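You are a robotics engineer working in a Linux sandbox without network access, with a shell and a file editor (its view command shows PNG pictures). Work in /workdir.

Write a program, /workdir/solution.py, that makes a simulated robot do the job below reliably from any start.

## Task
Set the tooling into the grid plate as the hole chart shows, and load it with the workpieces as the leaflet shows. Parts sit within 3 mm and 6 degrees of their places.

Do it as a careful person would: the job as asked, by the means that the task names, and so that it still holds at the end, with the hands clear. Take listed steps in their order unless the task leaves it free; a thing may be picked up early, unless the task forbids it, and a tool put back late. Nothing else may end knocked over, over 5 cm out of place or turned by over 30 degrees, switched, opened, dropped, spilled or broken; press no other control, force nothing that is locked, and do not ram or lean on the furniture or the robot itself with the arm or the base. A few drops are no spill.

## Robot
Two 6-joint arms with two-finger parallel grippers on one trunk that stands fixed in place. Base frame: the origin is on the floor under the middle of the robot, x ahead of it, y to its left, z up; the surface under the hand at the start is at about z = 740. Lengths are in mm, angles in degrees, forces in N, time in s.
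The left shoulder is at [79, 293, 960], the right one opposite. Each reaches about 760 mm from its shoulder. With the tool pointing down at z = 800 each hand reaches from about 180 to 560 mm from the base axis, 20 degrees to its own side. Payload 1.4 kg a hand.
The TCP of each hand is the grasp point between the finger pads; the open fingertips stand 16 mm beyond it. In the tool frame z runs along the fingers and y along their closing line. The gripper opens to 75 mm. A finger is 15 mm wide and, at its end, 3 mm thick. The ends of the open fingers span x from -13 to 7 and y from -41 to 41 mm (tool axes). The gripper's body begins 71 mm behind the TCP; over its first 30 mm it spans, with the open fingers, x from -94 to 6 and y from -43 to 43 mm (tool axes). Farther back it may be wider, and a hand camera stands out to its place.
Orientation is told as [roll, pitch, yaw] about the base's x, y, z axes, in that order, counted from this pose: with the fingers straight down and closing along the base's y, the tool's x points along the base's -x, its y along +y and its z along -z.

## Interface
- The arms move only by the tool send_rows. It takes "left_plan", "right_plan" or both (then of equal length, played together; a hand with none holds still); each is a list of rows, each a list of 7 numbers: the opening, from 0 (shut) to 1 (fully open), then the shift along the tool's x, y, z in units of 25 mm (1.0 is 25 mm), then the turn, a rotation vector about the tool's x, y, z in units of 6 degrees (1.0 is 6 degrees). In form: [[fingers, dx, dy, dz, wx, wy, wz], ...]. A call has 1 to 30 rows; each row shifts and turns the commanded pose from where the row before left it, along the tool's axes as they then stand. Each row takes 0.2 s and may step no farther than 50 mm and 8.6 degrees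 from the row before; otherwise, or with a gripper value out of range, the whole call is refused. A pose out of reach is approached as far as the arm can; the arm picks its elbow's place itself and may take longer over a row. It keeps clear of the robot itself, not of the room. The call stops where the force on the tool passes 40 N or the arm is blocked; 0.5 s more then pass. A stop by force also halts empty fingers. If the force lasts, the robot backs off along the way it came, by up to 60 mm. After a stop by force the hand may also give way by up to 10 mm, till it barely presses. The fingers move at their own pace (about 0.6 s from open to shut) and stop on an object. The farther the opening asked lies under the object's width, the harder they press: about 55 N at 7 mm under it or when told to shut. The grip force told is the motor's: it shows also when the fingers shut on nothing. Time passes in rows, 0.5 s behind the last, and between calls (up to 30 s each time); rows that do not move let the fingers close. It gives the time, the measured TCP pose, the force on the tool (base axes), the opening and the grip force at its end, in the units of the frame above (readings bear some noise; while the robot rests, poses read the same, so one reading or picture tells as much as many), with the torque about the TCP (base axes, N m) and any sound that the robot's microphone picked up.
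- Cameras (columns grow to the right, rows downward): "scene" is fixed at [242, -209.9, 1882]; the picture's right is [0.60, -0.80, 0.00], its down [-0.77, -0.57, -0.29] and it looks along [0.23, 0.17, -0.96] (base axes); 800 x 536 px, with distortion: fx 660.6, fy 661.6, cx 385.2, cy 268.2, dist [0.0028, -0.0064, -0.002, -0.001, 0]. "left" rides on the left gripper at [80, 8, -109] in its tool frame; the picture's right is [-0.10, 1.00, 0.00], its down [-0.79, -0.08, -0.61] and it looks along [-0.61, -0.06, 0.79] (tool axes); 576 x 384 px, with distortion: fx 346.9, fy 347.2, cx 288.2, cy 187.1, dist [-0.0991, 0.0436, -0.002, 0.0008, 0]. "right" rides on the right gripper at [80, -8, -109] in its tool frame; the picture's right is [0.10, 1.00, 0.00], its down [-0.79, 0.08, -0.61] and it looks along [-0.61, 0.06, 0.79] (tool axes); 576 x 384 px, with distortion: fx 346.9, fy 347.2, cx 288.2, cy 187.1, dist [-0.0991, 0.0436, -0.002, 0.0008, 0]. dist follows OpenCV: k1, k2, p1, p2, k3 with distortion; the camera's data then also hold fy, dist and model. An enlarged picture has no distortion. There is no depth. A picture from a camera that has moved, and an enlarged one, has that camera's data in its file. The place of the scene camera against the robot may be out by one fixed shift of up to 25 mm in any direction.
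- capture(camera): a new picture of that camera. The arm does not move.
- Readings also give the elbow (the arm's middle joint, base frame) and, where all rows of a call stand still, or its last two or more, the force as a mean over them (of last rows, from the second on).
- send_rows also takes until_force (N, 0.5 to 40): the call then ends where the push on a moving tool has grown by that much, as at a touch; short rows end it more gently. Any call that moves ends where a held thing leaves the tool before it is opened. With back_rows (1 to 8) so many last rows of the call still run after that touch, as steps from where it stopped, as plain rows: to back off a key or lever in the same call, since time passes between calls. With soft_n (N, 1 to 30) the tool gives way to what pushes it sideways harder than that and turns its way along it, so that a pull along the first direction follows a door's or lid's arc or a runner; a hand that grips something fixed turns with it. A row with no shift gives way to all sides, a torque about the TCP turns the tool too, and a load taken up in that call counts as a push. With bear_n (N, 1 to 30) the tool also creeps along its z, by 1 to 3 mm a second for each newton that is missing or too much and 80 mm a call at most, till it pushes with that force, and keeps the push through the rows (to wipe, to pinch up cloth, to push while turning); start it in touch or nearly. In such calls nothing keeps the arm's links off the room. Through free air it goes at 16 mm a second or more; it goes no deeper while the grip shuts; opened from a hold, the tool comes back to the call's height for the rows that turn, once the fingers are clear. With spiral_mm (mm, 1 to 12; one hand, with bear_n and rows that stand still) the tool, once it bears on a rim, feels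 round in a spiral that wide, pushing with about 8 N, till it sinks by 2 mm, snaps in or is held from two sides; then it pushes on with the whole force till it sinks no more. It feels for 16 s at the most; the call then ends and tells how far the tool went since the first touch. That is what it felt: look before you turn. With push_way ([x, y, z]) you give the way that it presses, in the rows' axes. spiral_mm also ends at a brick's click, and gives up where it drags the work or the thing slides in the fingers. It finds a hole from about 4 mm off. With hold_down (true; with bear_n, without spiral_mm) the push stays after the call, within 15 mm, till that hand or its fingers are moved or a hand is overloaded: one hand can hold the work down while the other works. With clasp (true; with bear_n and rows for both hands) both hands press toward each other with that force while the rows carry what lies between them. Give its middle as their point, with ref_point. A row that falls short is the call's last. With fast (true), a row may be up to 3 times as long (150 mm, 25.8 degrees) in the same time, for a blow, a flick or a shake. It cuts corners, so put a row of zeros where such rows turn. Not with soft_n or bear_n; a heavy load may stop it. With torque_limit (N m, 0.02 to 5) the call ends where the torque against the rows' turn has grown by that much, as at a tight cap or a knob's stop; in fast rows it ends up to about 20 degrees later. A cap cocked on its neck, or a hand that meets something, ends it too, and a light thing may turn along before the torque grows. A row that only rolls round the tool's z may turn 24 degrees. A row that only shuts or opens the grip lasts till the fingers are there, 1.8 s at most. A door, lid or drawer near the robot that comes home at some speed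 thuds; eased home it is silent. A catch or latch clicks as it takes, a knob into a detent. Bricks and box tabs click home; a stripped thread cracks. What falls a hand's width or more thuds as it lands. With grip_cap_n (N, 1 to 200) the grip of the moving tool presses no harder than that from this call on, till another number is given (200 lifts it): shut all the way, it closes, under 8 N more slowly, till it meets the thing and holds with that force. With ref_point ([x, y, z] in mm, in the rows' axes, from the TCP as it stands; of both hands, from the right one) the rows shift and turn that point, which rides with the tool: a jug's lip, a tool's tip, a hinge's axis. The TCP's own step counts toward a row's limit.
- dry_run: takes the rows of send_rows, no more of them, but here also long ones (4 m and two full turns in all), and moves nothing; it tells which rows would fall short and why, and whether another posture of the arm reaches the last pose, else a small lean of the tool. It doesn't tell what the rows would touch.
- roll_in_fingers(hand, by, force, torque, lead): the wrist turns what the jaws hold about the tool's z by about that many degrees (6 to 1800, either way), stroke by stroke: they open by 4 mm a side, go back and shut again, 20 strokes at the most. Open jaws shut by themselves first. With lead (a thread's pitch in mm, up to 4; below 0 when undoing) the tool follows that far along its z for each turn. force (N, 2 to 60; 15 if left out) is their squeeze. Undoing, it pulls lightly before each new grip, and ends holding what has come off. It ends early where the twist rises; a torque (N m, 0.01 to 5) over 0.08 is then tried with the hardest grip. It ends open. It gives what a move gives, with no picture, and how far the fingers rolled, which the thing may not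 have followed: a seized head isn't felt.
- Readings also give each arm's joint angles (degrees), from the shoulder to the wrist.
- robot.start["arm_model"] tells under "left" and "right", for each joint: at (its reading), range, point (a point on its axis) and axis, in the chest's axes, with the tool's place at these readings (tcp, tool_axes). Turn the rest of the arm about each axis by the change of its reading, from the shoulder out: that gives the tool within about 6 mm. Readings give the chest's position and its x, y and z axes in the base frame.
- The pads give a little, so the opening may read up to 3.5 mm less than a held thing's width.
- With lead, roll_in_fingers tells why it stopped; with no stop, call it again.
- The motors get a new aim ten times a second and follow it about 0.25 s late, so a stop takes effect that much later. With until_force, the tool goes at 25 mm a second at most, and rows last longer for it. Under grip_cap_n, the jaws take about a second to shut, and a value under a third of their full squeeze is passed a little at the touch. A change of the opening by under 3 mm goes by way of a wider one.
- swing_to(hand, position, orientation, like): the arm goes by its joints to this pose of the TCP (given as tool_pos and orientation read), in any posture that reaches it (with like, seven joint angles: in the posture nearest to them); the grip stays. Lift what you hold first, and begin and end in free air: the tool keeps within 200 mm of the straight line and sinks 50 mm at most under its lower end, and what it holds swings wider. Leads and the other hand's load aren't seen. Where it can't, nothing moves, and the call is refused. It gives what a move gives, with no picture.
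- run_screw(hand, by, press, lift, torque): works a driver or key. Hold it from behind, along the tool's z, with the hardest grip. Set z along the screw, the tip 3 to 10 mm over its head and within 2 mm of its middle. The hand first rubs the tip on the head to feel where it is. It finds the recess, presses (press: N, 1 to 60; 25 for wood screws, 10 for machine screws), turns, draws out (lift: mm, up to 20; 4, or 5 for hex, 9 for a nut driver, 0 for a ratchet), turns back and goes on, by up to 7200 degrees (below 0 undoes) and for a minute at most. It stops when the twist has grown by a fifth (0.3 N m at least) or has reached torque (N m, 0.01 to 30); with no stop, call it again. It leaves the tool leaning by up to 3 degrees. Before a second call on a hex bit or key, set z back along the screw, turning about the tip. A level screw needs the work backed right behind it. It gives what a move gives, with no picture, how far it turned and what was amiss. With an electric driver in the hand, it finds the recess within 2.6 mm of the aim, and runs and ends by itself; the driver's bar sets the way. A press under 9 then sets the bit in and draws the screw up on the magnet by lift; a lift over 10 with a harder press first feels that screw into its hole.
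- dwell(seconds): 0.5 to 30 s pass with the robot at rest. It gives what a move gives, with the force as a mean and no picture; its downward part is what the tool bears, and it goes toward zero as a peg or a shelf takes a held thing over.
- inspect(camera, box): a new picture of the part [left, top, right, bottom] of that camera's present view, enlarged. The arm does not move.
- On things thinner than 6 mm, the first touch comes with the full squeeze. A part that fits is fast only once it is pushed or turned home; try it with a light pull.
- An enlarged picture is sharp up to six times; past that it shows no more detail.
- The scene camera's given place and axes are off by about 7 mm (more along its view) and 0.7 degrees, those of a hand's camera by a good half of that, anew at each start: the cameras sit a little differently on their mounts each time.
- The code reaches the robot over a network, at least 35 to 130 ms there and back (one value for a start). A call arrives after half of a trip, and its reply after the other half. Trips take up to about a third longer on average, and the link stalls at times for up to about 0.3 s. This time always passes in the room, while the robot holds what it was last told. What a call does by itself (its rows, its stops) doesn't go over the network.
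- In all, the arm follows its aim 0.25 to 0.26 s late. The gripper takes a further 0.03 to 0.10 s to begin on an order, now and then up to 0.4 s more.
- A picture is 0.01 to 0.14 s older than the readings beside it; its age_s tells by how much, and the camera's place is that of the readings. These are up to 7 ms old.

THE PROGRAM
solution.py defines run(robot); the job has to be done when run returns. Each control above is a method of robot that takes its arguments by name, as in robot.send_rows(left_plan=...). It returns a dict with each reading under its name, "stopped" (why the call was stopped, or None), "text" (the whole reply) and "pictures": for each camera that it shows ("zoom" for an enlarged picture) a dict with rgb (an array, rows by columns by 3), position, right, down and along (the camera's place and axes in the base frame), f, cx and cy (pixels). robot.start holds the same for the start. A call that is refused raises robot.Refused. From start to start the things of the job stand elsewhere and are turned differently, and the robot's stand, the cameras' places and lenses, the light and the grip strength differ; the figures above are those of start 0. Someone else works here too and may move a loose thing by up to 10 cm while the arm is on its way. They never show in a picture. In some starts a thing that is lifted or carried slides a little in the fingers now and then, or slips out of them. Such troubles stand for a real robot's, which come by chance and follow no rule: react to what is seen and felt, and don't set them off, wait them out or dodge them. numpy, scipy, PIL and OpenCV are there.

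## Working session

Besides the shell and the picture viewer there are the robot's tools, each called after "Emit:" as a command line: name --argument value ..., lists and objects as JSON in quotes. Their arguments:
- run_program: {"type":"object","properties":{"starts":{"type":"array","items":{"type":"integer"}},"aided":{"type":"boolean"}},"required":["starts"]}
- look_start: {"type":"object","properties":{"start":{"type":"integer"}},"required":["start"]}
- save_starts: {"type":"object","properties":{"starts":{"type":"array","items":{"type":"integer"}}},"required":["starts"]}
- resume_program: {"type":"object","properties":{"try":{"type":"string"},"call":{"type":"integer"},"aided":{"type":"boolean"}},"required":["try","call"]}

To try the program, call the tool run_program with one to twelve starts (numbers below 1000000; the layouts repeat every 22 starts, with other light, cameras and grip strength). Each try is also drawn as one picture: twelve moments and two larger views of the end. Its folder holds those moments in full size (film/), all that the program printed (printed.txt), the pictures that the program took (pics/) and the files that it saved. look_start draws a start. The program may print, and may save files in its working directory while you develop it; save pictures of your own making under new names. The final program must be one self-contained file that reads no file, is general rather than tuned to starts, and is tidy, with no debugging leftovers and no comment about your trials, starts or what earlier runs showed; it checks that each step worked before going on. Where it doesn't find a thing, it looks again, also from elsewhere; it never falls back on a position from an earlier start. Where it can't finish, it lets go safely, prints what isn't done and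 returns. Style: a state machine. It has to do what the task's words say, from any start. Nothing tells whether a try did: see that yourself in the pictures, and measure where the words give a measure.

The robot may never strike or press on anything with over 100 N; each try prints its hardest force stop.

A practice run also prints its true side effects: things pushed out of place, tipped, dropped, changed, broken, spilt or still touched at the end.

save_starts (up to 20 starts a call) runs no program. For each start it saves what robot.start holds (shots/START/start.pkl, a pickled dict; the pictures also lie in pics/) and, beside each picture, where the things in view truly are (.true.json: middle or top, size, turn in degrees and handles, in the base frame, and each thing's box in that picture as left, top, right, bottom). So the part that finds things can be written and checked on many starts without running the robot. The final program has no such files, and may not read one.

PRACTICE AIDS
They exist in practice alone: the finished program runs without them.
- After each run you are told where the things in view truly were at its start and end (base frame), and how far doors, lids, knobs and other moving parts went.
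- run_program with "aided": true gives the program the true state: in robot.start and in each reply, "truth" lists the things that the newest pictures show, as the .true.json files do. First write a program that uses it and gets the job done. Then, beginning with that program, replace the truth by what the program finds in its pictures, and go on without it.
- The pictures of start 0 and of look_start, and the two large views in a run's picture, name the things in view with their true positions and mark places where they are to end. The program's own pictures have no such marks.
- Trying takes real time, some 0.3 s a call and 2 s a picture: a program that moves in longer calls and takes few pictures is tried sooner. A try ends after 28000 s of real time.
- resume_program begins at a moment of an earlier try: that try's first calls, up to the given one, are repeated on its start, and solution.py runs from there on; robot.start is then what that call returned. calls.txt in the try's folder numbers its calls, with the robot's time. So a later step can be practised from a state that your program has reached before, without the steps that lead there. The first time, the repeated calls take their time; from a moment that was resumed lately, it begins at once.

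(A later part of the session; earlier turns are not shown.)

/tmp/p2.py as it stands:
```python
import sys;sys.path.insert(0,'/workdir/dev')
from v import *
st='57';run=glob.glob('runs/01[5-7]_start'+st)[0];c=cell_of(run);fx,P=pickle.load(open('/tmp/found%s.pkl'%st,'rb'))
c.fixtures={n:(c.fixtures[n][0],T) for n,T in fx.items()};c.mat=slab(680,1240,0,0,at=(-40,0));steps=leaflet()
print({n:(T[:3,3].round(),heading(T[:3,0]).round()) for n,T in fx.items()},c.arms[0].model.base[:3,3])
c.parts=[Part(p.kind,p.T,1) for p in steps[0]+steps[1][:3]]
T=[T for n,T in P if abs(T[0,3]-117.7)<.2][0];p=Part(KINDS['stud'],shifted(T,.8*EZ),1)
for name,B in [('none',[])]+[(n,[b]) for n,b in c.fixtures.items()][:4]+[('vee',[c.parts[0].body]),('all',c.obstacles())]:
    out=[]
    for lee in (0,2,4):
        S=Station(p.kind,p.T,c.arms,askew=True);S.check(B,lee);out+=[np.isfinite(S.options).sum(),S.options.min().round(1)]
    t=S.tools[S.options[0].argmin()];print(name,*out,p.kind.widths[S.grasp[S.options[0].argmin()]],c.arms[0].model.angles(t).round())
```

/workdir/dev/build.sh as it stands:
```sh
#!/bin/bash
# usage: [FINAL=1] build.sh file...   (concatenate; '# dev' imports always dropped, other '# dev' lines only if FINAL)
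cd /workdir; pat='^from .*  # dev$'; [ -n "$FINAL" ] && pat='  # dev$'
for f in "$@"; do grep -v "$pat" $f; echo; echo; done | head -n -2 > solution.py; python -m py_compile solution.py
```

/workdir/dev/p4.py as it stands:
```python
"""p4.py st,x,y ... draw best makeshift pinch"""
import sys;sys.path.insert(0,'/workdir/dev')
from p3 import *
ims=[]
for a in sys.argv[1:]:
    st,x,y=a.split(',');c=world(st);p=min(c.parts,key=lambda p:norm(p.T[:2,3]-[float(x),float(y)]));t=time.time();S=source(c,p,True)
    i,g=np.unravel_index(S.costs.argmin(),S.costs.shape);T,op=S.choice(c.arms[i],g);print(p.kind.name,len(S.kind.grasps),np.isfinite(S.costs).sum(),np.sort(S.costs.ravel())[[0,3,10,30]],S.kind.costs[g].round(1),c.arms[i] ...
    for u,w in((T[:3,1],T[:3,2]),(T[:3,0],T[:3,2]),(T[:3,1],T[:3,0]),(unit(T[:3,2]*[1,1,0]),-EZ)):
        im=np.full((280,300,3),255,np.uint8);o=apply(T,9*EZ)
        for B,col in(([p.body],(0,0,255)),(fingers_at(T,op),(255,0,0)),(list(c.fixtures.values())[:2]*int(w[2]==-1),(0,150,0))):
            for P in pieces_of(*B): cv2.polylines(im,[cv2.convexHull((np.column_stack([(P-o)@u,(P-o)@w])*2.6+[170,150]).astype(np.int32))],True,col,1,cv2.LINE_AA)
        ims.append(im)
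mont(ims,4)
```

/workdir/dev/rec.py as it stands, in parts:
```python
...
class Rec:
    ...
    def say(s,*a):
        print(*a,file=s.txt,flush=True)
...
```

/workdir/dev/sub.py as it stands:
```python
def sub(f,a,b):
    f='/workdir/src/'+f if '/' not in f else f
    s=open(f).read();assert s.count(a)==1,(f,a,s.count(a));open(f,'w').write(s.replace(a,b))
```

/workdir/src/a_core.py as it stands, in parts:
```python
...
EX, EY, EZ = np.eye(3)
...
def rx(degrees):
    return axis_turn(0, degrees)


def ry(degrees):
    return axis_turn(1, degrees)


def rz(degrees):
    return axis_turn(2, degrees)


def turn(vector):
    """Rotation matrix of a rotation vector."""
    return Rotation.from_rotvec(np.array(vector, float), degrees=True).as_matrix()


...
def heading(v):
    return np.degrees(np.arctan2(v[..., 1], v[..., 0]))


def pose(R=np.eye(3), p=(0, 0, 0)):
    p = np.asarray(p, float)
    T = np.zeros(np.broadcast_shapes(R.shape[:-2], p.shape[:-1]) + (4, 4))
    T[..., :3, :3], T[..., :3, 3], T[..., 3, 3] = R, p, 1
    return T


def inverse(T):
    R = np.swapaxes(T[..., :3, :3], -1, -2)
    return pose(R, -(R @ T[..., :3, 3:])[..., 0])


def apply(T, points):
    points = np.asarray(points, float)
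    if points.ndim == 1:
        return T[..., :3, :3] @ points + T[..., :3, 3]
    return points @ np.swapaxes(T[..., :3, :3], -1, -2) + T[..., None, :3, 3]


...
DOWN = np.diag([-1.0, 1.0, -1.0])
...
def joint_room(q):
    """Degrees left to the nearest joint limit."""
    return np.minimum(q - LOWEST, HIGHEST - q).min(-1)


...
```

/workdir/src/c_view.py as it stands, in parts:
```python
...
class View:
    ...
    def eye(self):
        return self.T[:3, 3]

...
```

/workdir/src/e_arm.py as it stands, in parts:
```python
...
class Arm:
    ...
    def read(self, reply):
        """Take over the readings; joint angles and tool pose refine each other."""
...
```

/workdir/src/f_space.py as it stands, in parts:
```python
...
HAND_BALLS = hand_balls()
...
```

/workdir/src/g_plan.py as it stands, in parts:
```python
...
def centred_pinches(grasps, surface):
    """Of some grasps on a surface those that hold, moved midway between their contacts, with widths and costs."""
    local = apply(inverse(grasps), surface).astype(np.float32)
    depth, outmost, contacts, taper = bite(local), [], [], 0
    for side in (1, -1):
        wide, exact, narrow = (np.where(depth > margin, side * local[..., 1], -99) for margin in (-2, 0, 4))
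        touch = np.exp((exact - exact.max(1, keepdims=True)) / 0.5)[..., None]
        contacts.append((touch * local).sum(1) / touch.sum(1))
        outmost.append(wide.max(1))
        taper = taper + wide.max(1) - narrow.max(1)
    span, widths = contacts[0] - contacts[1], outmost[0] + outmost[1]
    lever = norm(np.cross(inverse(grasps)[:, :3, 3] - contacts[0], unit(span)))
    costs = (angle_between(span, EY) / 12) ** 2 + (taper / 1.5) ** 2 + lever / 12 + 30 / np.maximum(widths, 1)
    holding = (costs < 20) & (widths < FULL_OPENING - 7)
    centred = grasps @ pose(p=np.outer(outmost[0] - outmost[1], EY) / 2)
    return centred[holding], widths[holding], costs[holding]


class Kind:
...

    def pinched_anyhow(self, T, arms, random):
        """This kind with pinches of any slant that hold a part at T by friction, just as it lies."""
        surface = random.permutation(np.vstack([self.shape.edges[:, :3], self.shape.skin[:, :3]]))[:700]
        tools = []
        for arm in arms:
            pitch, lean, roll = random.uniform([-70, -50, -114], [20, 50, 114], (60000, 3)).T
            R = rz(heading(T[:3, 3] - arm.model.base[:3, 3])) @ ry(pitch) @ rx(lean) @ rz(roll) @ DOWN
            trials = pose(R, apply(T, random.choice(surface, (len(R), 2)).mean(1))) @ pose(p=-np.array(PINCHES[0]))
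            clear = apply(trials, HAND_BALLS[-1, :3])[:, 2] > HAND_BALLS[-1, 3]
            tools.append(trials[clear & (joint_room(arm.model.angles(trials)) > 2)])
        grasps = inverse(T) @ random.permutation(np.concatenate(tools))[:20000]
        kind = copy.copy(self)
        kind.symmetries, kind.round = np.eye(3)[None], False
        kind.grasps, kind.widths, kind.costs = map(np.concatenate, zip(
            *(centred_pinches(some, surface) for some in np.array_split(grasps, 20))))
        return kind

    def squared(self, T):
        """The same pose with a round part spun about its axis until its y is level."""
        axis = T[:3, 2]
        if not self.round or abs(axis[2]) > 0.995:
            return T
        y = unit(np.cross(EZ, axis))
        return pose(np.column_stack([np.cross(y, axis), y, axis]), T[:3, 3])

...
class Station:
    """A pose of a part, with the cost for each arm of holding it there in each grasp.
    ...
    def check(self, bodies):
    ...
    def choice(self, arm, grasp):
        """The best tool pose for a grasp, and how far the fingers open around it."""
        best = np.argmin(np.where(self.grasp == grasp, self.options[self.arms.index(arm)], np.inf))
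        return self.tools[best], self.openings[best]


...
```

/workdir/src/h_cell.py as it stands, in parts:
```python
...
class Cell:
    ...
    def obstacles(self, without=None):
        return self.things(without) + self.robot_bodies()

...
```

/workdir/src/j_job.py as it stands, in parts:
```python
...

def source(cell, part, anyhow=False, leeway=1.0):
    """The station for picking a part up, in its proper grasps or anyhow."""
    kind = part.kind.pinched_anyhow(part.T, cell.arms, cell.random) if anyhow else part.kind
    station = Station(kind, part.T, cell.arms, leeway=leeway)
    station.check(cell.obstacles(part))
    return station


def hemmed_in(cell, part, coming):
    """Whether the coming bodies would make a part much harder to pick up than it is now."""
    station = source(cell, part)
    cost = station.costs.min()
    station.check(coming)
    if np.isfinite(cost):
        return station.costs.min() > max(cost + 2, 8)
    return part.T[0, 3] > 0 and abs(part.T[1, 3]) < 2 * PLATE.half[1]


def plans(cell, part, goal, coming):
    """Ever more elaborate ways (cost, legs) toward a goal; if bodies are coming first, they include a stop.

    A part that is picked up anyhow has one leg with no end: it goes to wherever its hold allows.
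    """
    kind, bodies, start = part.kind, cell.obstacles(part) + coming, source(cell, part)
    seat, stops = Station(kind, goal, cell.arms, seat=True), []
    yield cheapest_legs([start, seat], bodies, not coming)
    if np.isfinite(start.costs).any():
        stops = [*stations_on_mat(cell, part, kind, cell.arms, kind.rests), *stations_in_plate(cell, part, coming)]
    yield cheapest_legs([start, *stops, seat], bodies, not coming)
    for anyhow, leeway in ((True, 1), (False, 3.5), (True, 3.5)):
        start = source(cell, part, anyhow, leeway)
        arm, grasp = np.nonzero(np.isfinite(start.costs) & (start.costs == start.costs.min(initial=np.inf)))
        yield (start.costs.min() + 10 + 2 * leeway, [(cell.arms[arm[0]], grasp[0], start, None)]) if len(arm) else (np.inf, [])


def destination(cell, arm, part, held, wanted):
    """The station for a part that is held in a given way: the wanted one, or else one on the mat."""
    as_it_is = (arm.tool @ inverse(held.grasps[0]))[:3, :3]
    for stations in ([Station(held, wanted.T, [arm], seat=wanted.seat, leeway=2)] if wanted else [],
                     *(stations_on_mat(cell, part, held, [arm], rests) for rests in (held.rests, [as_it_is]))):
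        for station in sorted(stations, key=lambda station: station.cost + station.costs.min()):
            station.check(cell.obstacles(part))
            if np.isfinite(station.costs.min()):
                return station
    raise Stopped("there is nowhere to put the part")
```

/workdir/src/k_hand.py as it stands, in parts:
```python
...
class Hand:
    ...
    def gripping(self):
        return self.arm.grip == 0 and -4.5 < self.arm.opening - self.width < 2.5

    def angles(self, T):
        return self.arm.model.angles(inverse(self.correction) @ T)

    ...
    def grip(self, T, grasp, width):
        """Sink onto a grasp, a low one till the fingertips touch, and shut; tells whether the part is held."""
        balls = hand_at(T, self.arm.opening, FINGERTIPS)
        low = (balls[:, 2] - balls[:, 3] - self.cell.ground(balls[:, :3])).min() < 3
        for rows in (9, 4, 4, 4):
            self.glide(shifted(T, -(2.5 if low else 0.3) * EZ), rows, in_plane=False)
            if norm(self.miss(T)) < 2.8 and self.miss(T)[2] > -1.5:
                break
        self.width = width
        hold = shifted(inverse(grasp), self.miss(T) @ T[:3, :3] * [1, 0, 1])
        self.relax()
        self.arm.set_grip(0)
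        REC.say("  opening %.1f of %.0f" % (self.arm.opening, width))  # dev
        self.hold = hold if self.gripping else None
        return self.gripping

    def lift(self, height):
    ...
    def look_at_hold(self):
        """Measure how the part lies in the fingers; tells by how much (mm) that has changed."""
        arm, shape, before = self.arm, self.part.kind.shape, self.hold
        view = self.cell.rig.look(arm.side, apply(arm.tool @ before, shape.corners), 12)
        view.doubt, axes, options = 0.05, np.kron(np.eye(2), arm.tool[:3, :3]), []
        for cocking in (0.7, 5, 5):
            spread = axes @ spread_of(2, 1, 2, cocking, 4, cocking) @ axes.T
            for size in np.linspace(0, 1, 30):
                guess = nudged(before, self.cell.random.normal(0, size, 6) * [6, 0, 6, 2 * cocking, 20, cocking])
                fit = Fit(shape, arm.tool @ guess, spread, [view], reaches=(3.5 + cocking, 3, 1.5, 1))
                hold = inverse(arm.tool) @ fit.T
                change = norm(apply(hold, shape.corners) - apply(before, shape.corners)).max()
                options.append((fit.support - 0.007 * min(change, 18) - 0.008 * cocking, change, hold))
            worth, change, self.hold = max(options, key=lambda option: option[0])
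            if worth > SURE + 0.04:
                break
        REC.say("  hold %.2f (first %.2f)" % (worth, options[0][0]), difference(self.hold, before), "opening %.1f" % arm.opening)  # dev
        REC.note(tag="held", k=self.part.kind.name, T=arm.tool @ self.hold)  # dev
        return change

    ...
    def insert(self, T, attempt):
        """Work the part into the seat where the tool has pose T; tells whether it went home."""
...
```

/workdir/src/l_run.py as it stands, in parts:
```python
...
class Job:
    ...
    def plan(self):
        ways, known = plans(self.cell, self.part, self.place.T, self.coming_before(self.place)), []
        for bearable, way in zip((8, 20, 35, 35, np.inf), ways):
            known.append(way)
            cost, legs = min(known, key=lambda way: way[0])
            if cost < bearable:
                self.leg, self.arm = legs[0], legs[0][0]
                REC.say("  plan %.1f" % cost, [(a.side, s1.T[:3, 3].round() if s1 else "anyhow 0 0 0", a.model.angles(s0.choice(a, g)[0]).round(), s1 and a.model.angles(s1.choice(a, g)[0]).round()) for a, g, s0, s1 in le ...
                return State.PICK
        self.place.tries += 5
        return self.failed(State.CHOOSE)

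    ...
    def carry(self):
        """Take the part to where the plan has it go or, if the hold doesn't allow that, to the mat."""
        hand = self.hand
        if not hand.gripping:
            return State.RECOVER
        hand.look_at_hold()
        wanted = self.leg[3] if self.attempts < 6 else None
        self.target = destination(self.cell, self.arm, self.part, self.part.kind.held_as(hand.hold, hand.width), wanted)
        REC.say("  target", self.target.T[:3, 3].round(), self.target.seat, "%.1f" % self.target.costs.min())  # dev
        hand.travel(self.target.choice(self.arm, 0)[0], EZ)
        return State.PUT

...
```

View /tmp/m.png

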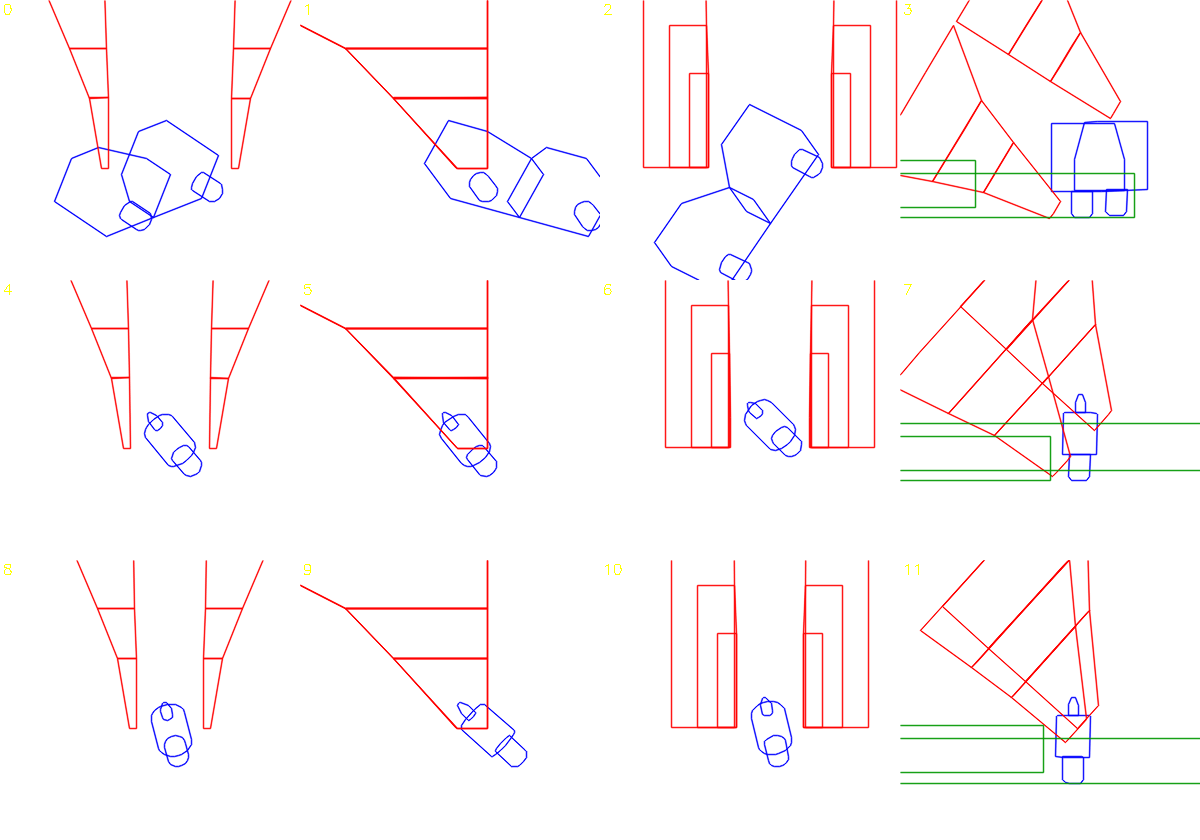

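```bash
cd /workdir && cat > /tmp/ed.py <<'E'
import sys;sys.path.insert(0,'/workdir/dev')
from sub import sub
a=open('/workdir/src/g_plan.py').read()
i,j=a.index('    def pinched_anyhow(self'),a.index('    def squared(self')
a=a[:i]+'''    def pinched_by(self, grasps):
        """This kind with those of some arbitrary grasps that hold it by friction."""
        surface = np.vstack([self.shape.edges[:, :3], self.shape.skin[:, :3]])
        surface = np.random.default_rng(0).permutation(surface)[:900]
        kind = copy.copy(self)
        kind.symmetries, kind.round = np.eye(3)[None], False
        kind.grasps, kind.widths, kind.costs = map(np.concatenate, zip(
            *(centred_pinches(some, surface) for some in np.array_split(grasps, 20))))
        return kind

'''+a[j:]
a=a.replace('(-2, 0, 4))','(-2, 0, 5))').replace('holding = (costs < 20)','holding = (costs < 30)')
open('/workdir/src/g_plan.py','w').write(a)
a=open('/workdir/src/j_job.py').read()
i,j=a.index('def source('),a.index('def hemmed_in(')
a=a[:i]+'''def source(cell, part, leeway=1.0, kind=None):
    """The station for picking a part up."""
    station = Station(kind or part.kind, part.T, cell.arms, leeway=leeway)
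    station.check(cell.obstacles(part))
    return station


def makeshift_source(cell, part):
    """The station for pinching a part anyhow; random pinches are bred from the best ones."""
    random, tools = cell.random, []
    for arm in cell.arms:
        pitch, lean, roll = random.uniform([-70, -50, -114], [20, 50, 114], (60000, 3)).T
        R = rz(heading(part.T[:3, 3] - arm.model.base[:3, 3])) @ ry(pitch) @ rx(lean) @ rz(roll) @ DOWN
        trials = pose(R, apply(part.T, random.choice(part.kind.shape.skin[:, :3], (len(R), 2)).mean(1))) @ pose(p=-9 * EZ)
        clear = apply(trials, HAND_BALLS[-1, :3])[:, 2] > HAND_BALLS[-1, 3]
        tools += list(trials[clear & (joint_room(arm.model.angles(trials)) > 2)])
    tools = random.permutation(np.reshape(tools, (-1, 4, 4)))[:20000]
    for leeway in (12, 8, 5, 3):
        station = source(cell, part, leeway, part.kind.pinched_by(inverse(part.T) @ tools))
        best = station.tools[np.argsort(station.options.min(0))[:60]]
        tools = (best[:, None] @ pose(turn(random.normal(0, 3.5, (120, 3))), random.normal(0, 2, (120, 3)))).reshape(-1, 4, 4)
    return station


def away_from(start, surcharge):
    """Cost and legs for just picking a part up; it then goes wherever its hold allows."""
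    cost = start.costs.min(initial=np.inf)
    holds = np.argwhere(np.isfinite(start.costs) & (start.costs == cost))
    return cost + surcharge, [(start.arms[arm], grasp, start, None) for arm, grasp in holds[:1]]


'''+a[j:]
i,j=a.index('    for anyhow, leeway in'),a.index('def destination(')
a=a[:i]+'''    yield away_from(source(cell, part, 3.5), 12)
    yield away_from(makeshift_source(cell, part), 14)


'''+a[j:]
a=a.replace('''they include a stop.

    A part that is picked up anyhow has one leg with no end: it goes to wherever its hold allows.
    """''','''they include a stop."""''')
open('/workdir/src/j_job.py','w').write(a)
sub('l_run.py','(8, 20, 35, 35, np.inf)','(8, 20, 20, np.inf)')
sub('/workdir/dev/p4.py','source(c,p,True)','makeshift_source(c,p)')
E
python /tmp/ed.py; python dev/p4.py 53,146,120 52,123,131 52,135,49 61,177,-214
```

```text
vee block 6205 2956 [13.11 13.18 13.38 13.71] 3.6 [-22.  81. -46. -88.   0. -53.] 3.3s
stud 7132 3995 [13.47 13.72 13.9  14.06] 7.8 [-25.  78. -49. -83.   8.  46.] 4.0s
stud 5695 1720 [9.47 9.53 9.66 9.91] 3.1 [ 18.  79. -54. -74.   0.  -4.] 3.1s
shaft 6979 5292 [12.63 12.82 12.91 13.03] 4.1 [  1.  81. -46. -81.   6. 103.] 3.8s
```

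View /tmp/m.png

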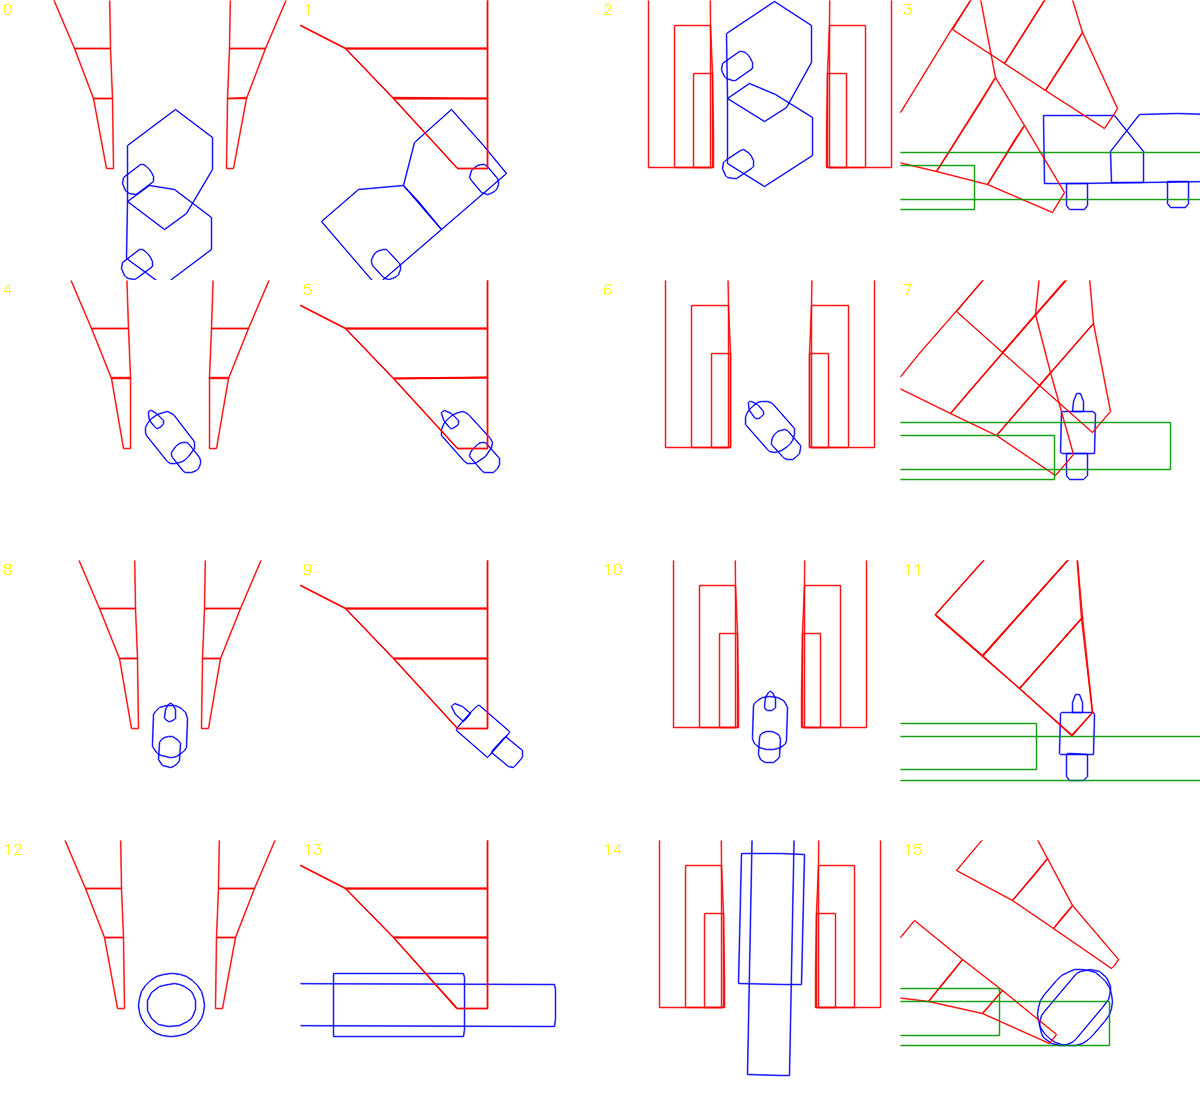

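```bash
cd /workdir && cat > /tmp/ed.py <<'E'
import sys;sys.path.insert(0,'/workdir/dev')
from sub import sub
sub('g_plan.py','(taper / 1.5) ** 2','(taper / 1.1) ** 2')
sub('k_hand.py','-4.5 < self.arm.opening - self.width < 2.5','2.5 < self.arm.opening < self.width + 4')
sub('k_hand.py','''        self.hold = hold if self.gripping else None
        return self.gripping
''','''        if self.gripping:
            self.hold, self.width = hold, self.arm.opening + 1
        return self.gripping
''')
sub('k_hand.py','''        REC.say("  hold %.2f''','''        self.part.support = worth
        REC.say("  hold %.2f''')
sub('l_run.py','''        wanted = self.leg[3] if self.attempts < 6 else None
''','''        trusted = self.attempts < 6 and self.part.support > 0.44 - 0.02 * self.place.tries
        wanted = self.leg[3] if trusted else None
''')
E
python /tmp/ed.py; export OMP_NUM_THREADS=1 OPENBLAS_NUM_THREADS=1; (timeout 560 python dev/p2.py -58 45 46 47 48 49 50 51 54 55 > /tmp/a.txt 2>&1 & timeout 560 python dev/p2.py -58 56 58 59 60 61 62 63 64 65 > /tmp/b.txt 2>&1; wait); cat /tmp/a.txt /tmp/b.txt | sed -E 's/\. +/ /g;s/\.\]/]/g'
```

```text
45 L1  46s  l0 l2 r0 l0 l2 l2>m l2 r0 r3 r0 r0 r1 r1 r0 r0 r0 r0
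46 L2  20s  l1 l0>m r0 r0 r0 r0 l1 r0 r2 r1 r2 r2 r0 r0 r0 r0 r2
47 L3  25s  l0>m r0 l4>m r0 r0 r0 r0 l0 r1 l1>h r1 r4 r1 r3 r4 r1 r0 r0 r0
48 L4  26s  r0 l1 l0 l0 l0 l2 r2 r4 r0 r6 r1 r0 r0 r0 r0 r0
49 L5  13s  l0 l0 l0 l0 l0 l0 r1 l2 l1 r0 r2 r1 r1 l0 r0 r0
50 L6  38s  !l2>h l0 l2 l0 l0 l0 l0 l1 l2>m l0 l1 l0 r2 r1 rL0>m l0 l1 r0 r0
   stud [137 7 17] tilt 1 cost 2.8 q [-19 70 -38 -76 -5 -6] q3 34 gcost 1.1 op 13 -> [-75 0 28]
51 L7  24s  l0 l3>m r3 l0 r0 l0 l0 r0 r1 r0 r8 r1 r1 r1 r0 r0 r0
54 L10  24s  l0 l*L4>m l1 r0 r0 l0 l3 r1 l2 r0 r0 r1 r0 r0 r0 r2 r1
   vee block [139 146 18] tilt 1 cost 4.6 q [-29 69 -36 -82 19 28] q3 48 gcost 1.9 op 68 -> [-40 480 18]
55 L11  34s  l0 l0 l0 l0 l0 l0 l1 l5 r0 l0 r1 r1 r1 r1>m r1 r0 r0
56 L12  16s  l8 l2 l0 l0 l2???? r1 l1 r0 r0 r0 r2 l0 r0 r0
58 L14  31s  l0 l2 l0 l0 l0 l0 l2 r13 l1 l2 r5 r1 r1 r0 r0 r0
   mandrel [151 -87 17] tilt 0 cost 13.7 q [ 16 84 -63 -75 14 3] q3 -5 gcost 1.4 op 20 -> [ 25 -25 29]
59 L15  28s  l0 r0 r0 r0 l0 r6 r1 l2 r0 r8 r2 r0 r1 r0 r0 r0
60 L16  15s  l1 l0>m l0 l0 l0 l0 l5 r1 l1 l0 r0 r4 r1 r1 l0 r0 r1
61 L17  50s  l1 r6 l0 l0 l0 l2 l1>h r1 l4>h r1 r2 r12 r8 r3 r1 r0 r0 r0
62 L18  23s  l0 l0 l0 l0 l0 l0 l1 l1 l1 r7>m l0 r1 r1 r1 l1 r0 r0
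63 L19  18s  l0 l0 l0 l0 l0 l0 l1 l1 l0>m r0 r1 r1 r1 r1 r0 r0 r0
64 L20  58s  l0 l1 l0 l0 l0 l1>h l0 l1 l1 l1 l8>m l0 l5 l1 r1>m l1 r0 l0 r0
65 L21  45s  l0 l0 l0 l0 l0 l0>m l2 l1 l1 l0 l0 l5 r0 l0 r0 l2 l1
```

```bash
cd /workdir && dev/build.sh src/*.py dev/rec.py && python -m pyflakes solution.py 2>/dev/null | head; cp -r src bak/src021
```

```text
(no output)
```

Emit:
run_program --starts '[96,97,101,90,92,102,103,104,106]' --aided true

```text
start 96: the program ran to its end; ended at 1281 s after 802 calls; force stops 0; side effects: none; picture: runs/021_start96/film.png
truly, at the start (base frame, mm): vee block middle [578.0, 358.0, 758.0], turned 141.0 degrees; vee block middle [456.0, 145.0, 750.0], turned -53.0 degrees; stepped shaft middle [706.0, -190.0, 752.0], turned -85.0 degrees; support stud middle [721.0, 321.0, 756.0], turned -120.0 degrees; support stud middle [704.0, 1.0, 756.0], turned 107.0 degrees; support stud middle [715.0, -81.0, 756.0], turned 153.0 degrees; support stud middle [320.0, 147.0, 756.0], turned 145.0 degrees; blank nameplate middle [586.0, -434.0, 761.0], turned -89.0 degrees; ring mandrel middle [563.0, 272.0, 755.0], turned 132.0 degrees; brass bearing ring middle [425.0, -309.0, 747.0], turned 91.0 degrees; ring mandrel middle [407.0, -182.0, 757.0], turned 160.0 degrees; black bearing ring middle [508.0, -358.0, 759.0], turned -34.0 degrees; knob nest middle [555.0, 96.0, 759.0], turned -90.0 degrees; green knob middle [454.0, -241.0, 750.0], turned -106.0 degrees; blue knob middle [520.0, -555.0, 750.0], turned -96.0 degrees; orange knob middle [499.0, -439.0, 762.0], turned -75.0 degrees
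truly, at the end (base frame, mm): vee block middle [630.0, -30.0, 770.0], turned 90.0 degrees; vee block middle [630.0, -105.0, 770.0], turned -90.0 degrees; stepped shaft middle [630.0, -69.0, 785.0], turned 90.0 degrees; support stud middle [530.0, -30.0, 768.0], turned -152.0 degrees; support stud middle [741.0, -51.0, 747.0], turned 168.0 degrees; support stud middle [555.0, -105.0, 768.0], turned 146.0 degrees; support stud middle [555.0, -30.0, 768.0], turned 123.0 degrees; blank nameplate middle [586.0, -434.0, 761.0], turned -89.0 degrees; ring mandrel middle [605.0, -155.0, 769.0], turned 4.0 degrees; brass bearing ring middle [604.0, -155.0, 781.0], turned 125.0 degrees; ring mandrel middle [630.0, -230.0, 769.0], turned 142.0 degrees; black bearing ring middle [630.0, -231.0, 781.0], turned -6.0 degrees; knob nest middle [530.0, -193.0, 764.0], turned -90.0 degrees; green knob middle [530.0, -157.0, 779.0], turned 2.0 degrees; blue knob middle [530.0, -193.0, 779.0], turned -21.0 degrees; orange knob middle [529.0, -228.0, 779.0], turned -46.0 degrees
Not done: stud at D2, nameplate at A2-D3

start 97: the program ran to its end; ended at 1417 s after 933 calls; force stops 3, the hardest at 40 N; side effects: none; picture: runs/021_start97/film.png
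truly, at the start (base frame, mm): vee block middle [373.0, 217.0, 758.0], turned -65.0 degrees; vee block middle [725.0, 40.0, 758.0], turned 29.0 degrees; stepped shaft middle [626.0, -520.0, 752.0], turned -172.0 degrees; support stud middle [498.0, 375.0, 756.0], turned -45.0 degrees; support stud middle [568.0, 345.0, 746.0], turned 179.0 degrees; support stud middle [454.0, 157.0, 756.0], turned -15.0 degrees; support stud middle [350.0, -51.0, 756.0], turned -31.0 degrees; blank nameplate middle [573.0, -422.0, 761.0], turned -85.0 degrees; ring mandrel middle [675.0, 384.0, 757.0], turned -48.0 degrees; brass bearing ring middle [536.0, -303.0, 759.0], turned -25.0 degrees; ring mandrel middle [468.0, -161.0, 757.0], turned -87.0 degrees; black bearing ring middle [487.0, -526.0, 747.0], turned -76.0 degrees; knob nest middle [505.0, 66.0, 752.0], turned 0.0 degrees; green knob middle [427.0, -238.0, 750.0], turned 80.0 degrees; blue knob middle [704.0, -338.0, 750.0], turned -109.0 degrees; orange knob middle [715.0, -472.0, 750.0], turned -10.0 degrees
truly, at the end (base frame, mm): vee block middle [630.0, -55.0, 770.0], turned -90.0 degrees; vee block middle [630.0, 20.0, 770.0], turned 90.0 degrees; stepped shaft middle [630.0, -19.0, 785.0], turned -90.0 degrees; support stud middle [530.0, 20.0, 768.0], turned -79.0 degrees; support stud middle [530.0, -55.0, 768.0], turned 89.0 degrees; support stud middle [555.0, -55.0, 768.0], turned -40.0 degrees; support stud middle [555.0, 20.0, 768.0], turned -42.0 degrees; blank nameplate middle [542.0, -19.0, 779.0], turned 90.0 degrees; ring mandrel middle [605.0, -105.0, 769.0], turned -98.0 degrees; brass bearing ring middle [604.0, -106.0, 781.0], turned -57.0 degrees; ring mandrel middle [630.0, -180.0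, 769.0], turned -94.0 degrees; black bearing ring middle [629.0, -180.0, 781.0], turned 18.0 degrees; knob nest middle [530.0, -143.0, 764.0], turned 90.0 degrees; green knob middle [529.0, -108.0, 779.0], turned -164.0 degrees; blue knob middle [530.0, -143.0, 779.0], turned -72.0 degrees; orange knob middle [529.0, -178.0, 779.0], turned 85.0 degrees
All parts are in place.

start 101: the program ran to its end; ended at 1167 s after 713 calls; force stops 0; side effects: none; picture: runs/021_start101/film.png
truly, at the start (base frame, mm): vee block middle [645.0, 500.0, 758.0], turned 93.0 degrees; vee block middle [482.0, 506.0, 758.0], turned 35.0 degrees; stepped shaft middle [518.0, -159.0, 764.0], turned 162.0 degrees; support stud middle [645.0, 209.0, 746.0], turned -35.0 degrees; support stud middle [483.0, 200.0, 756.0], turned -22.0 degrees; support stud middle [341.0, 193.0, 756.0], turned 4.0 degrees; support stud middle [668.0, 229.0, 746.0], turned 85.0 degrees; blank nameplate middle [529.0, -255.0, 761.0], turned -94.0 degrees; ring mandrel middle [326.0, 370.0, 757.0], turned -126.0 degrees; brass bearing ring middle [413.0, -109.0, 747.0], turned 106.0 degrees; ring mandrel middle [279.0, 231.0, 757.0], turned 15.0 degrees; black bearing ring middle [387.0, -168.0, 747.0], turned 85.0 degrees; knob nest middle [348.0, 98.0, 752.0], turned 139.0 degrees; green knob middle [604.0, -374.0, 750.0], turned -38.0 degrees; blue knob middle [407.0, -24.0, 750.0], turned 116.0 degrees; orange knob middle [553.0, -345.0, 750.0], turned -111.0 degrees
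truly, at the end (base frame, mm): vee block middle [580.0, 95.0, 770.0], turned 90.0 degrees; vee block middle [580.0, 170.0, 770.0], turned 90.0 degrees; stepped shaft middle [580.0, 134.0, 785.0], turned 90.0 degrees; support stud middle [480.0, 170.0, 768.0], turned -102.0 degrees; support stud middle [505.0, 95.0, 768.0], turned 118.0 degrees; support stud middle [505.0, 170.0, 768.0], turned -81.0 degrees; support stud middle [480.0, 95.0, 768.0], turned 41.0 degrees; blank nameplate middle [492.0, 131.0, 779.0], turned -91.0 degrees; ring mandrel middle [555.0, 45.0, 769.0], turned 166.0 degrees; brass bearing ring middle [554.0, 45.0, 781.0], turned 105.0 degrees; ring mandrel middle [580.0, -30.0, 769.0], turned -42.0 degrees; black bearing ring middle [580.0, -31.0, 781.0], turned 99.0 degrees; knob nest middle [480.0, 7.0, 764.0], turned 90.0 degrees; green knob middle [481.0, 42.0, 779.0], turned 7.0 degrees; blue knob middle [479.0, 8.0, 779.0], turned 93.0 degrees; orange knob middle [479.0, -28.0, 779.0], turned -88.0 degrees
All parts are in place.

start 90: the program ran to its end; ended at 1093 s after 754 calls; force stops 0; side effects: none; picture: runs/021_start90/film.png
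truly, at the start (base frame, mm): vee block middle [474.0, 247.0, 758.0], turned 171.0 degrees; vee block middle [590.0, 241.0, 758.0], turned -124.0 degrees; stepped shaft middle [615.0, -439.0, 764.0], turned -83.0 degrees; support stud middle [372.0, -268.0, 756.0], turned -135.0 degrees; support stud middle [320.0, 0.0, 756.0], turned 173.0 degrees; support stud middle [527.0, 245.0, 756.0], turned 164.0 degrees; support stud middle [379.0, 105.0, 756.0], turned 56.0 degrees; blank nameplate middle [555.0, -541.0, 761.0], turned -83.0 degrees; ring mandrel middle [317.0, -137.0, 757.0], turned -71.0 degrees; brass bearing ring middle [449.0, -589.0, 754.0], turned -81.0 degrees; ring mandrel middle [643.0, -190.0, 757.0], turned -168.0 degrees; black bearing ring middle [387.0, -186.0, 747.0], turned -14.0 degrees; knob nest middle [487.0, -19.0, 759.0], turned -92.0 degrees; green knob middle [389.0, -465.0, 750.0], turned -113.0 degrees; blue knob middle [387.0, -525.0, 750.0], turned -47.0 degrees; orange knob middle [642.0, -308.0, 750.0], turned -78.0 degrees
truly, at the end (base frame, mm): vee block middle [580.0, -205.0, 770.0], turned -91.0 degrees; vee block middle [580.0, -130.0, 770.0], turned -90.0 degrees; stepped shaft middle [580.0, -167.0, 785.0], turned 90.0 degrees; support stud middle [505.0, -130.0, 768.0], turned 141.0 degrees; support stud middle [505.0, -205.0, 768.0], turned 54.0 degrees; support stud middle [480.0, -205.0, 768.0], turned 120.0 degrees; support stud middle [480.0, -130.0, 768.0], turned 16.0 degrees; blank nameplate middle [492.0, -169.0, 779.0], turned 90.0 degrees; ring mandrel middle [580.0, -330.0, 769.0], turned -112.0 degrees; brass bearing ring middle [554.0, -256.0, 781.0], turned -86.0 degrees; ring mandrel middle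 [555.0, -255.0, 769.0], turned -170.0 degrees; black bearing ring middle [579.0, -330.0, 781.0], turned -29.0 degrees; knob nest middle [480.0, -292.0, 764.0], turned 90.0 degrees; green knob middle [479.0, -257.0, 779.0], turned -32.0 degrees; blue knob middle [479.0, -293.0, 779.0], turned 37.0 degrees; orange knob middle [480.0, -328.0, 779.0], turned -90.0 degrees
All parts are in place.

start 92: the program ran to its end; ended at 1083 s after 715 calls; force stops 0; side effects: none; picture: runs/021_start92/film.png
truly, at the start (base frame, mm): vee block middle [596.0, 310.0, 758.0], turned -22.0 degrees; vee block middle [318.0, -115.0, 758.0], turned -66.0 degrees; stepped shaft middle [652.0, -322.0, 752.0], turned 88.0 degrees; support stud middle [664.0, 201.0, 756.0], turned -47.0 degrees; support stud middle [541.0, 358.0, 756.0], turned -76.0 degrees; support stud middle [542.0, 298.0, 756.0], turned -34.0 degrees; support stud middle [526.0, 0.0, 756.0], turned -172.0 degrees; blank nameplate middle [530.0, -442.0, 761.0], turned -90.0 degrees; ring mandrel middle [639.0, 1.0, 757.0], turned 3.0 degrees; brass bearing ring middle [423.0, -472.0, 756.0], turned -48.0 degrees; ring mandrel middle [365.0, 284.0, 757.0], turned 61.0 degrees; black bearing ring middle [443.0, -547.0, 747.0], turned 150.0 degrees; knob nest middle [305.0, 31.0, 752.0], turned -135.0 degrees; green knob middle [376.0, -342.0, 750.0], turned 128.0 degrees; blue knob middle [457.0, -290.0, 762.0], turned 36.0 degrees; orange knob middle [384.0, -96.0, 750.0], turned -67.0 degrees
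truly, at the end (base frame, mm): vee block middle [580.0, -105.0, 770.0], turned -90.0 degrees; vee block middle [580.0, -30.0, 770.0], turned -90.0 degrees; stepped shaft middle [580.0, -67.0, 785.0], turned 90.0 degrees; support stud middle [480.0, -30.0, 768.0], turned -74.0 degrees; support stud middle [505.0, -30.0, 768.0], turned -109.0 degrees; support stud middle [505.0, -105.0, 768.0], turned -79.0 degrees; support stud middle [480.0, -105.0, 768.0], turned -129.0 degrees; blank nameplate middle [492.0, -69.0, 779.0], turned 90.0 degrees; ring mandrel middle [555.0, -155.0, 769.0], turned -10.0 degrees; brass bearing ring middle [554.0, -156.0, 781.0], turned -149.0 degrees; ring mandrel middle [580.0, -230.0, 769.0], turned 17.0 degrees; black bearing ring middle [579.0, -230.0, 781.0], turned -149.0 degrees; knob nest middle [480.0, -193.0, 764.0], turned -90.0 degrees; green knob middle [479.0, -158.0, 779.0], turned -158.0 degrees; blue knob middle [479.0, -193.0, 779.0], turned 146.0 degrees; orange knob middle [479.0, -228.0, 779.0], turned -42.0 degrees
All parts are in place.

start 102: the program ran to its end; ended at 1101 s after 701 calls; force stops 0; side effects: none; picture: runs/021_start102/film.png
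truly, at the start (base frame, mm): vee block middle [572.0, 159.0, 758.0], turned 77.0 degrees; vee block middle [536.0, 467.0, 758.0], turned 41.0 degrees; stepped shaft middle [508.0, -187.0, 764.0], turned -24.0 degrees; support stud middle [383.0, 199.0, 756.0], turned -48.0 degrees; support stud middle [448.0, 251.0, 756.0], turned -32.0 degrees; support stud middle [431.0, 100.0, 756.0], turned -39.0 degrees; support stud middle [451.0, 146.0, 756.0], turned -96.0 degrees; blank nameplate middle [580.0, -292.0, 761.0], turned -90.0 degrees; ring mandrel middle [662.0, 453.0, 757.0], turned 133.0 degrees; brass bearing ring middle [633.0, -375.0, 755.0], turned 167.0 degrees; ring mandrel middle [731.0, -67.0, 757.0], turned -174.0 degrees; black bearing ring middle [438.0, -108.0, 747.0], turned -135.0 degrees; knob nest middle [378.0, 343.0, 752.0], turned -143.0 degrees; green knob middle [558.0, -386.0, 750.0], turned 173.0 degrees; blue knob middle [500.0, -291.0, 762.0], turned -40.0 degrees; orange knob middle [418.0, -305.0, 750.0], turned -110.0 degrees
truly, at the end (base frame, mm): vee block middle [630.0, 45.0, 770.0], turned 90.0 degrees; vee block middle [630.0, 120.0, 770.0], turned 90.0 degrees; stepped shaft middle [630.0, 84.0, 785.0], turned -90.0 degrees; support stud middle [530.0, 120.0, 768.0], turned -56.0 degrees; support stud middle [555.0, 45.0, 768.0], turned -53.0 degrees; support stud middle [530.0, 45.0, 768.0], turned -38.0 degrees; support stud middle [555.0, 120.0, 768.0], turned -101.0 degrees; blank nameplate middle [541.0, 81.0, 779.0], turned -90.0 degrees; ring mandrel middle [630.0, -80.0, 769.0], turned 99.0 degrees; brass bearing ring middle [605.0, -6.0, 781.0], turned -105.0 degrees; ring mandrel middle [605.0, -5.0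, 769.0], turned 93.0 degrees; black bearing ring middle [630.0, -80.0, 781.0], turned -108.0 degrees; knob nest middle [530.0, -43.0, 764.0], turned 90.0 degrees; green knob middle [530.0, -7.0, 779.0], turned -82.0 degrees; blue knob middle [529.0, -43.0, 779.0], turned 11.0 degrees; orange knob middle [530.0, -78.0, 779.0], turned -62.0 degrees
All parts are in place.

start 103: the program ran to its end; ended at 1462 s after 906 calls; force stops 3, the hardest at 40 N; side effects: none; picture: runs/021_start103/film.png
truly, at the start (base frame, mm): vee block middle [368.0, 220.0, 758.0], turned -4.0 degrees; vee block middle [561.0, 374.0, 758.0], turned -68.0 degrees; stepped shaft middle [713.0, -363.0, 752.0], turned -74.0 degrees; support stud middle [709.0, -48.0, 756.0], turned -49.0 degrees; support stud middle [482.0, 383.0, 756.0], turned -60.0 degrees; support stud middle [305.0, 70.0, 756.0], turned -35.0 degrees; support stud middle [421.0, 138.0, 756.0], turned -80.0 degrees; blank nameplate middle [580.0, -388.0, 761.0], turned -89.0 degrees; ring mandrel middle [467.0, -122.0, 757.0], turned -38.0 degrees; brass bearing ring middle [412.0, -362.0, 747.0], turned -116.0 degrees; ring mandrel middle [636.0, 378.0, 757.0], turned 106.0 degrees; black bearing ring middle [482.0, -466.0, 755.0], turned -59.0 degrees; knob nest middle [445.0, 78.0, 755.0], turned -171.0 degrees; green knob middle [463.0, -261.0, 750.0], turned 75.0 degrees; blue knob middle [589.0, -252.0, 762.0], turned -143.0 degrees; orange knob middle [561.0, -512.0, 750.0], turned 59.0 degrees
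truly, at the end (base frame, mm): vee block middle [630.0, -55.0, 770.0], turned -90.0 degrees; vee block middle [630.0, 20.0, 770.0], turned -90.0 degrees; stepped shaft middle [630.0, -19.0, 785.0], turned -90.0 degrees; support stud middle [555.0, 20.0, 768.0], turned -30.0 degrees; support stud middle [530.0, -55.0, 768.0], turned -103.0 degrees; support stud middle [555.0, -55.0, 768.0], turned -60.0 degrees; support stud middle [530.0, 20.0, 768.0], turned -85.0 degrees; blank nameplate middle [543.0, -17.0, 779.0], turned 90.0 degrees; ring mandrel middle [630.0, -180.0, 769.0], turned -21.0 degrees; brass bearing ring middle [604.0, -105.0, 781.0], turned -99.0 degrees; ring mandrel middle [605.0, -105.0, 769.0], turned 61.0 degrees; black bearing ring middle [630.0, -180.0, 781.0], turned 89.0 degrees; knob nest middle [530.0, -143.0, 764.0], turned -90.0 degrees; green knob middle [530.0, -107.0, 779.0], turned 85.0 degrees; blue knob middle [530.0, -142.0, 779.0], turned -125.0 degrees; orange knob middle [530.0, -178.0, 779.0], turned 118.0 degrees
All parts are in place.

start 104: the program ran to its end; ended at 1348 s after 846 calls; force stops 0; side effects: none; picture: runs/021_start104/film.png
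truly, at the start (base frame, mm): vee block middle [283.0, 387.0, 758.0], turned 114.0 degrees; vee block middle [294.0, 244.0, 758.0], turned 119.0 degrees; stepped shaft middle [504.0, -401.0, 752.0], turned 22.0 degrees; support stud middle [392.0, 276.0, 756.0], turned 173.0 degrees; support stud middle [699.0, 365.0, 756.0], turned -127.0 degrees; support stud middle [657.0, 319.0, 756.0], turned 178.0 degrees; support stud middle [673.0, 198.0, 756.0], turned 93.0 degrees; blank nameplate middle [560.0, -226.0, 761.0], turned -85.0 degrees; ring mandrel middle [583.0, 488.0, 757.0], turned 89.0 degrees; brass bearing ring middle [489.0, -70.0, 756.0], turned 40.0 degrees; ring mandrel middle [369.0, 202.0, 757.0], turned -169.0 degrees; black bearing ring middle [383.0, -74.0, 747.0], turned 116.0 degrees; knob nest middle [478.0, 558.0, 752.0], turned 162.0 degrees; green knob middle [377.0, 97.0, 750.0], turned 52.0 degrees; blue knob middle [456.0, -146.0, 762.0], turned -21.0 degrees; orange knob middle [679.0, -213.0, 752.0], turned -86.0 degrees
truly, at the end (base frame, mm): vee block middle [580.0, 170.0, 770.0], turned 90.0 degrees; vee block middle [294.0, 244.0, 758.0], turned 119.0 degrees; stepped shaft middle [504.0, -401.0, 752.0], turned 22.0 degrees; support stud middle [505.0, 170.0, 768.0], turned -101.0 degrees; support stud middle [480.0, 95.0, 768.0], turned -167.0 degrees; support stud middle [505.0, 95.0, 768.0], turned 144.0 degrees; support stud middle [480.0, 170.0, 768.0], turned 101.0 degrees; blank nameplate middle [492.0, 131.0, 779.0], turned -90.0 degrees; ring mandrel middle [555.0, 45.0, 769.0], turned 44.0 degrees; brass bearing ring middle [555.0, 45.0, 781.0], turned -35.0 degrees; ring mandrel middle [580.0, -30.0, 769.0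], turned 161.0 degrees; black bearing ring middle [580.0, -31.0, 781.0], turned 118.0 degrees; knob nest middle [480.0, 7.0, 764.0], turned 90.0 degrees; green knob middle [479.0, 42.0, 779.0], turned 57.0 degrees; blue knob middle [479.0, 7.0, 779.0], turned -55.0 degrees; orange knob middle [480.0, -28.0, 779.0], turned 19.0 degrees
Not done: vee block at D5-D7, shaft at A6-D6

start 106: the program ran to its end; ended at 1127 s after 697 calls; force stops 0; side effects: none; picture: runs/021_start106/film.png
truly, at the start (base frame, mm): vee block middle [389.0, 291.0, 758.0], turned -69.0 degrees; vee block middle [578.0, 328.0, 765.0], turned -90.0 degrees; stepped shaft middle [684.0, -195.0, 752.0], turned 96.0 degrees; support stud middle [656.0, 406.0, 756.0], turned 167.0 degrees; support stud middle [661.0, 442.0, 756.0], turned -172.0 degrees; support stud middle [542.0, 491.0, 756.0], turned 164.0 degrees; support stud middle [386.0, 8.0, 756.0], turned 18.0 degrees; blank nameplate middle [529.0, -282.0, 761.0], turned -88.0 degrees; ring mandrel middle [392.0, 440.0, 757.0], turned 83.0 degrees; brass bearing ring middle [422.0, -380.0, 747.0], turned 162.0 degrees; ring mandrel middle [515.0, 429.0, 757.0], turned 77.0 degrees; black bearing ring middle [614.0, -321.0, 759.0], turned -103.0 degrees; knob nest middle [482.0, 244.0, 759.0], turned -90.0 degrees; green knob middle [423.0, -118.0, 754.0], turned 12.0 degrees; blue knob middle [644.0, -383.0, 750.0], turned 92.0 degrees; orange knob middle [378.0, -288.0, 750.0], turned -135.0 degrees
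truly, at the end (base frame, mm): vee block middle [580.0, 120.0, 770.0], turned -90.0 degrees; vee block middle [580.0, 45.0, 770.0], turned -90.0 degrees; stepped shaft middle [580.0, 82.0, 785.0], turned 90.0 degrees; support stud middle [480.0, 120.0, 768.0], turned 129.0 degrees; support stud middle [480.0, 45.0, 768.0], turned 137.0 degrees; support stud middle [505.0, 45.0, 768.0], turned 120.0 degrees; support stud middle [505.0, 120.0, 768.0], turned 26.0 degrees; blank nameplate middle [492.0, 82.0, 779.0], turned 90.0 degrees; ring mandrel middle [580.0, -80.0, 769.0], turned 33.0 degrees; brass bearing ring middle [555.0, -6.0, 781.0], turned -174.0 degrees; ring mandrel middle [555.0, -5.0, 769.0], turned -21.0 degrees; black bearing ring middle [579.0, -81.0, 781.0], turned -87.0 degrees; knob nest middle [480.0, -43.0, 764.0], turned -90.0 degrees; green knob middle [479.0, -7.0, 779.0], turned -42.0 degrees; blue knob middle [480.0, -43.0, 779.0], turned 133.0 degrees; orange knob middle [480.0, -78.0, 779.0], turned -25.0 degrees
All parts are in place.
```

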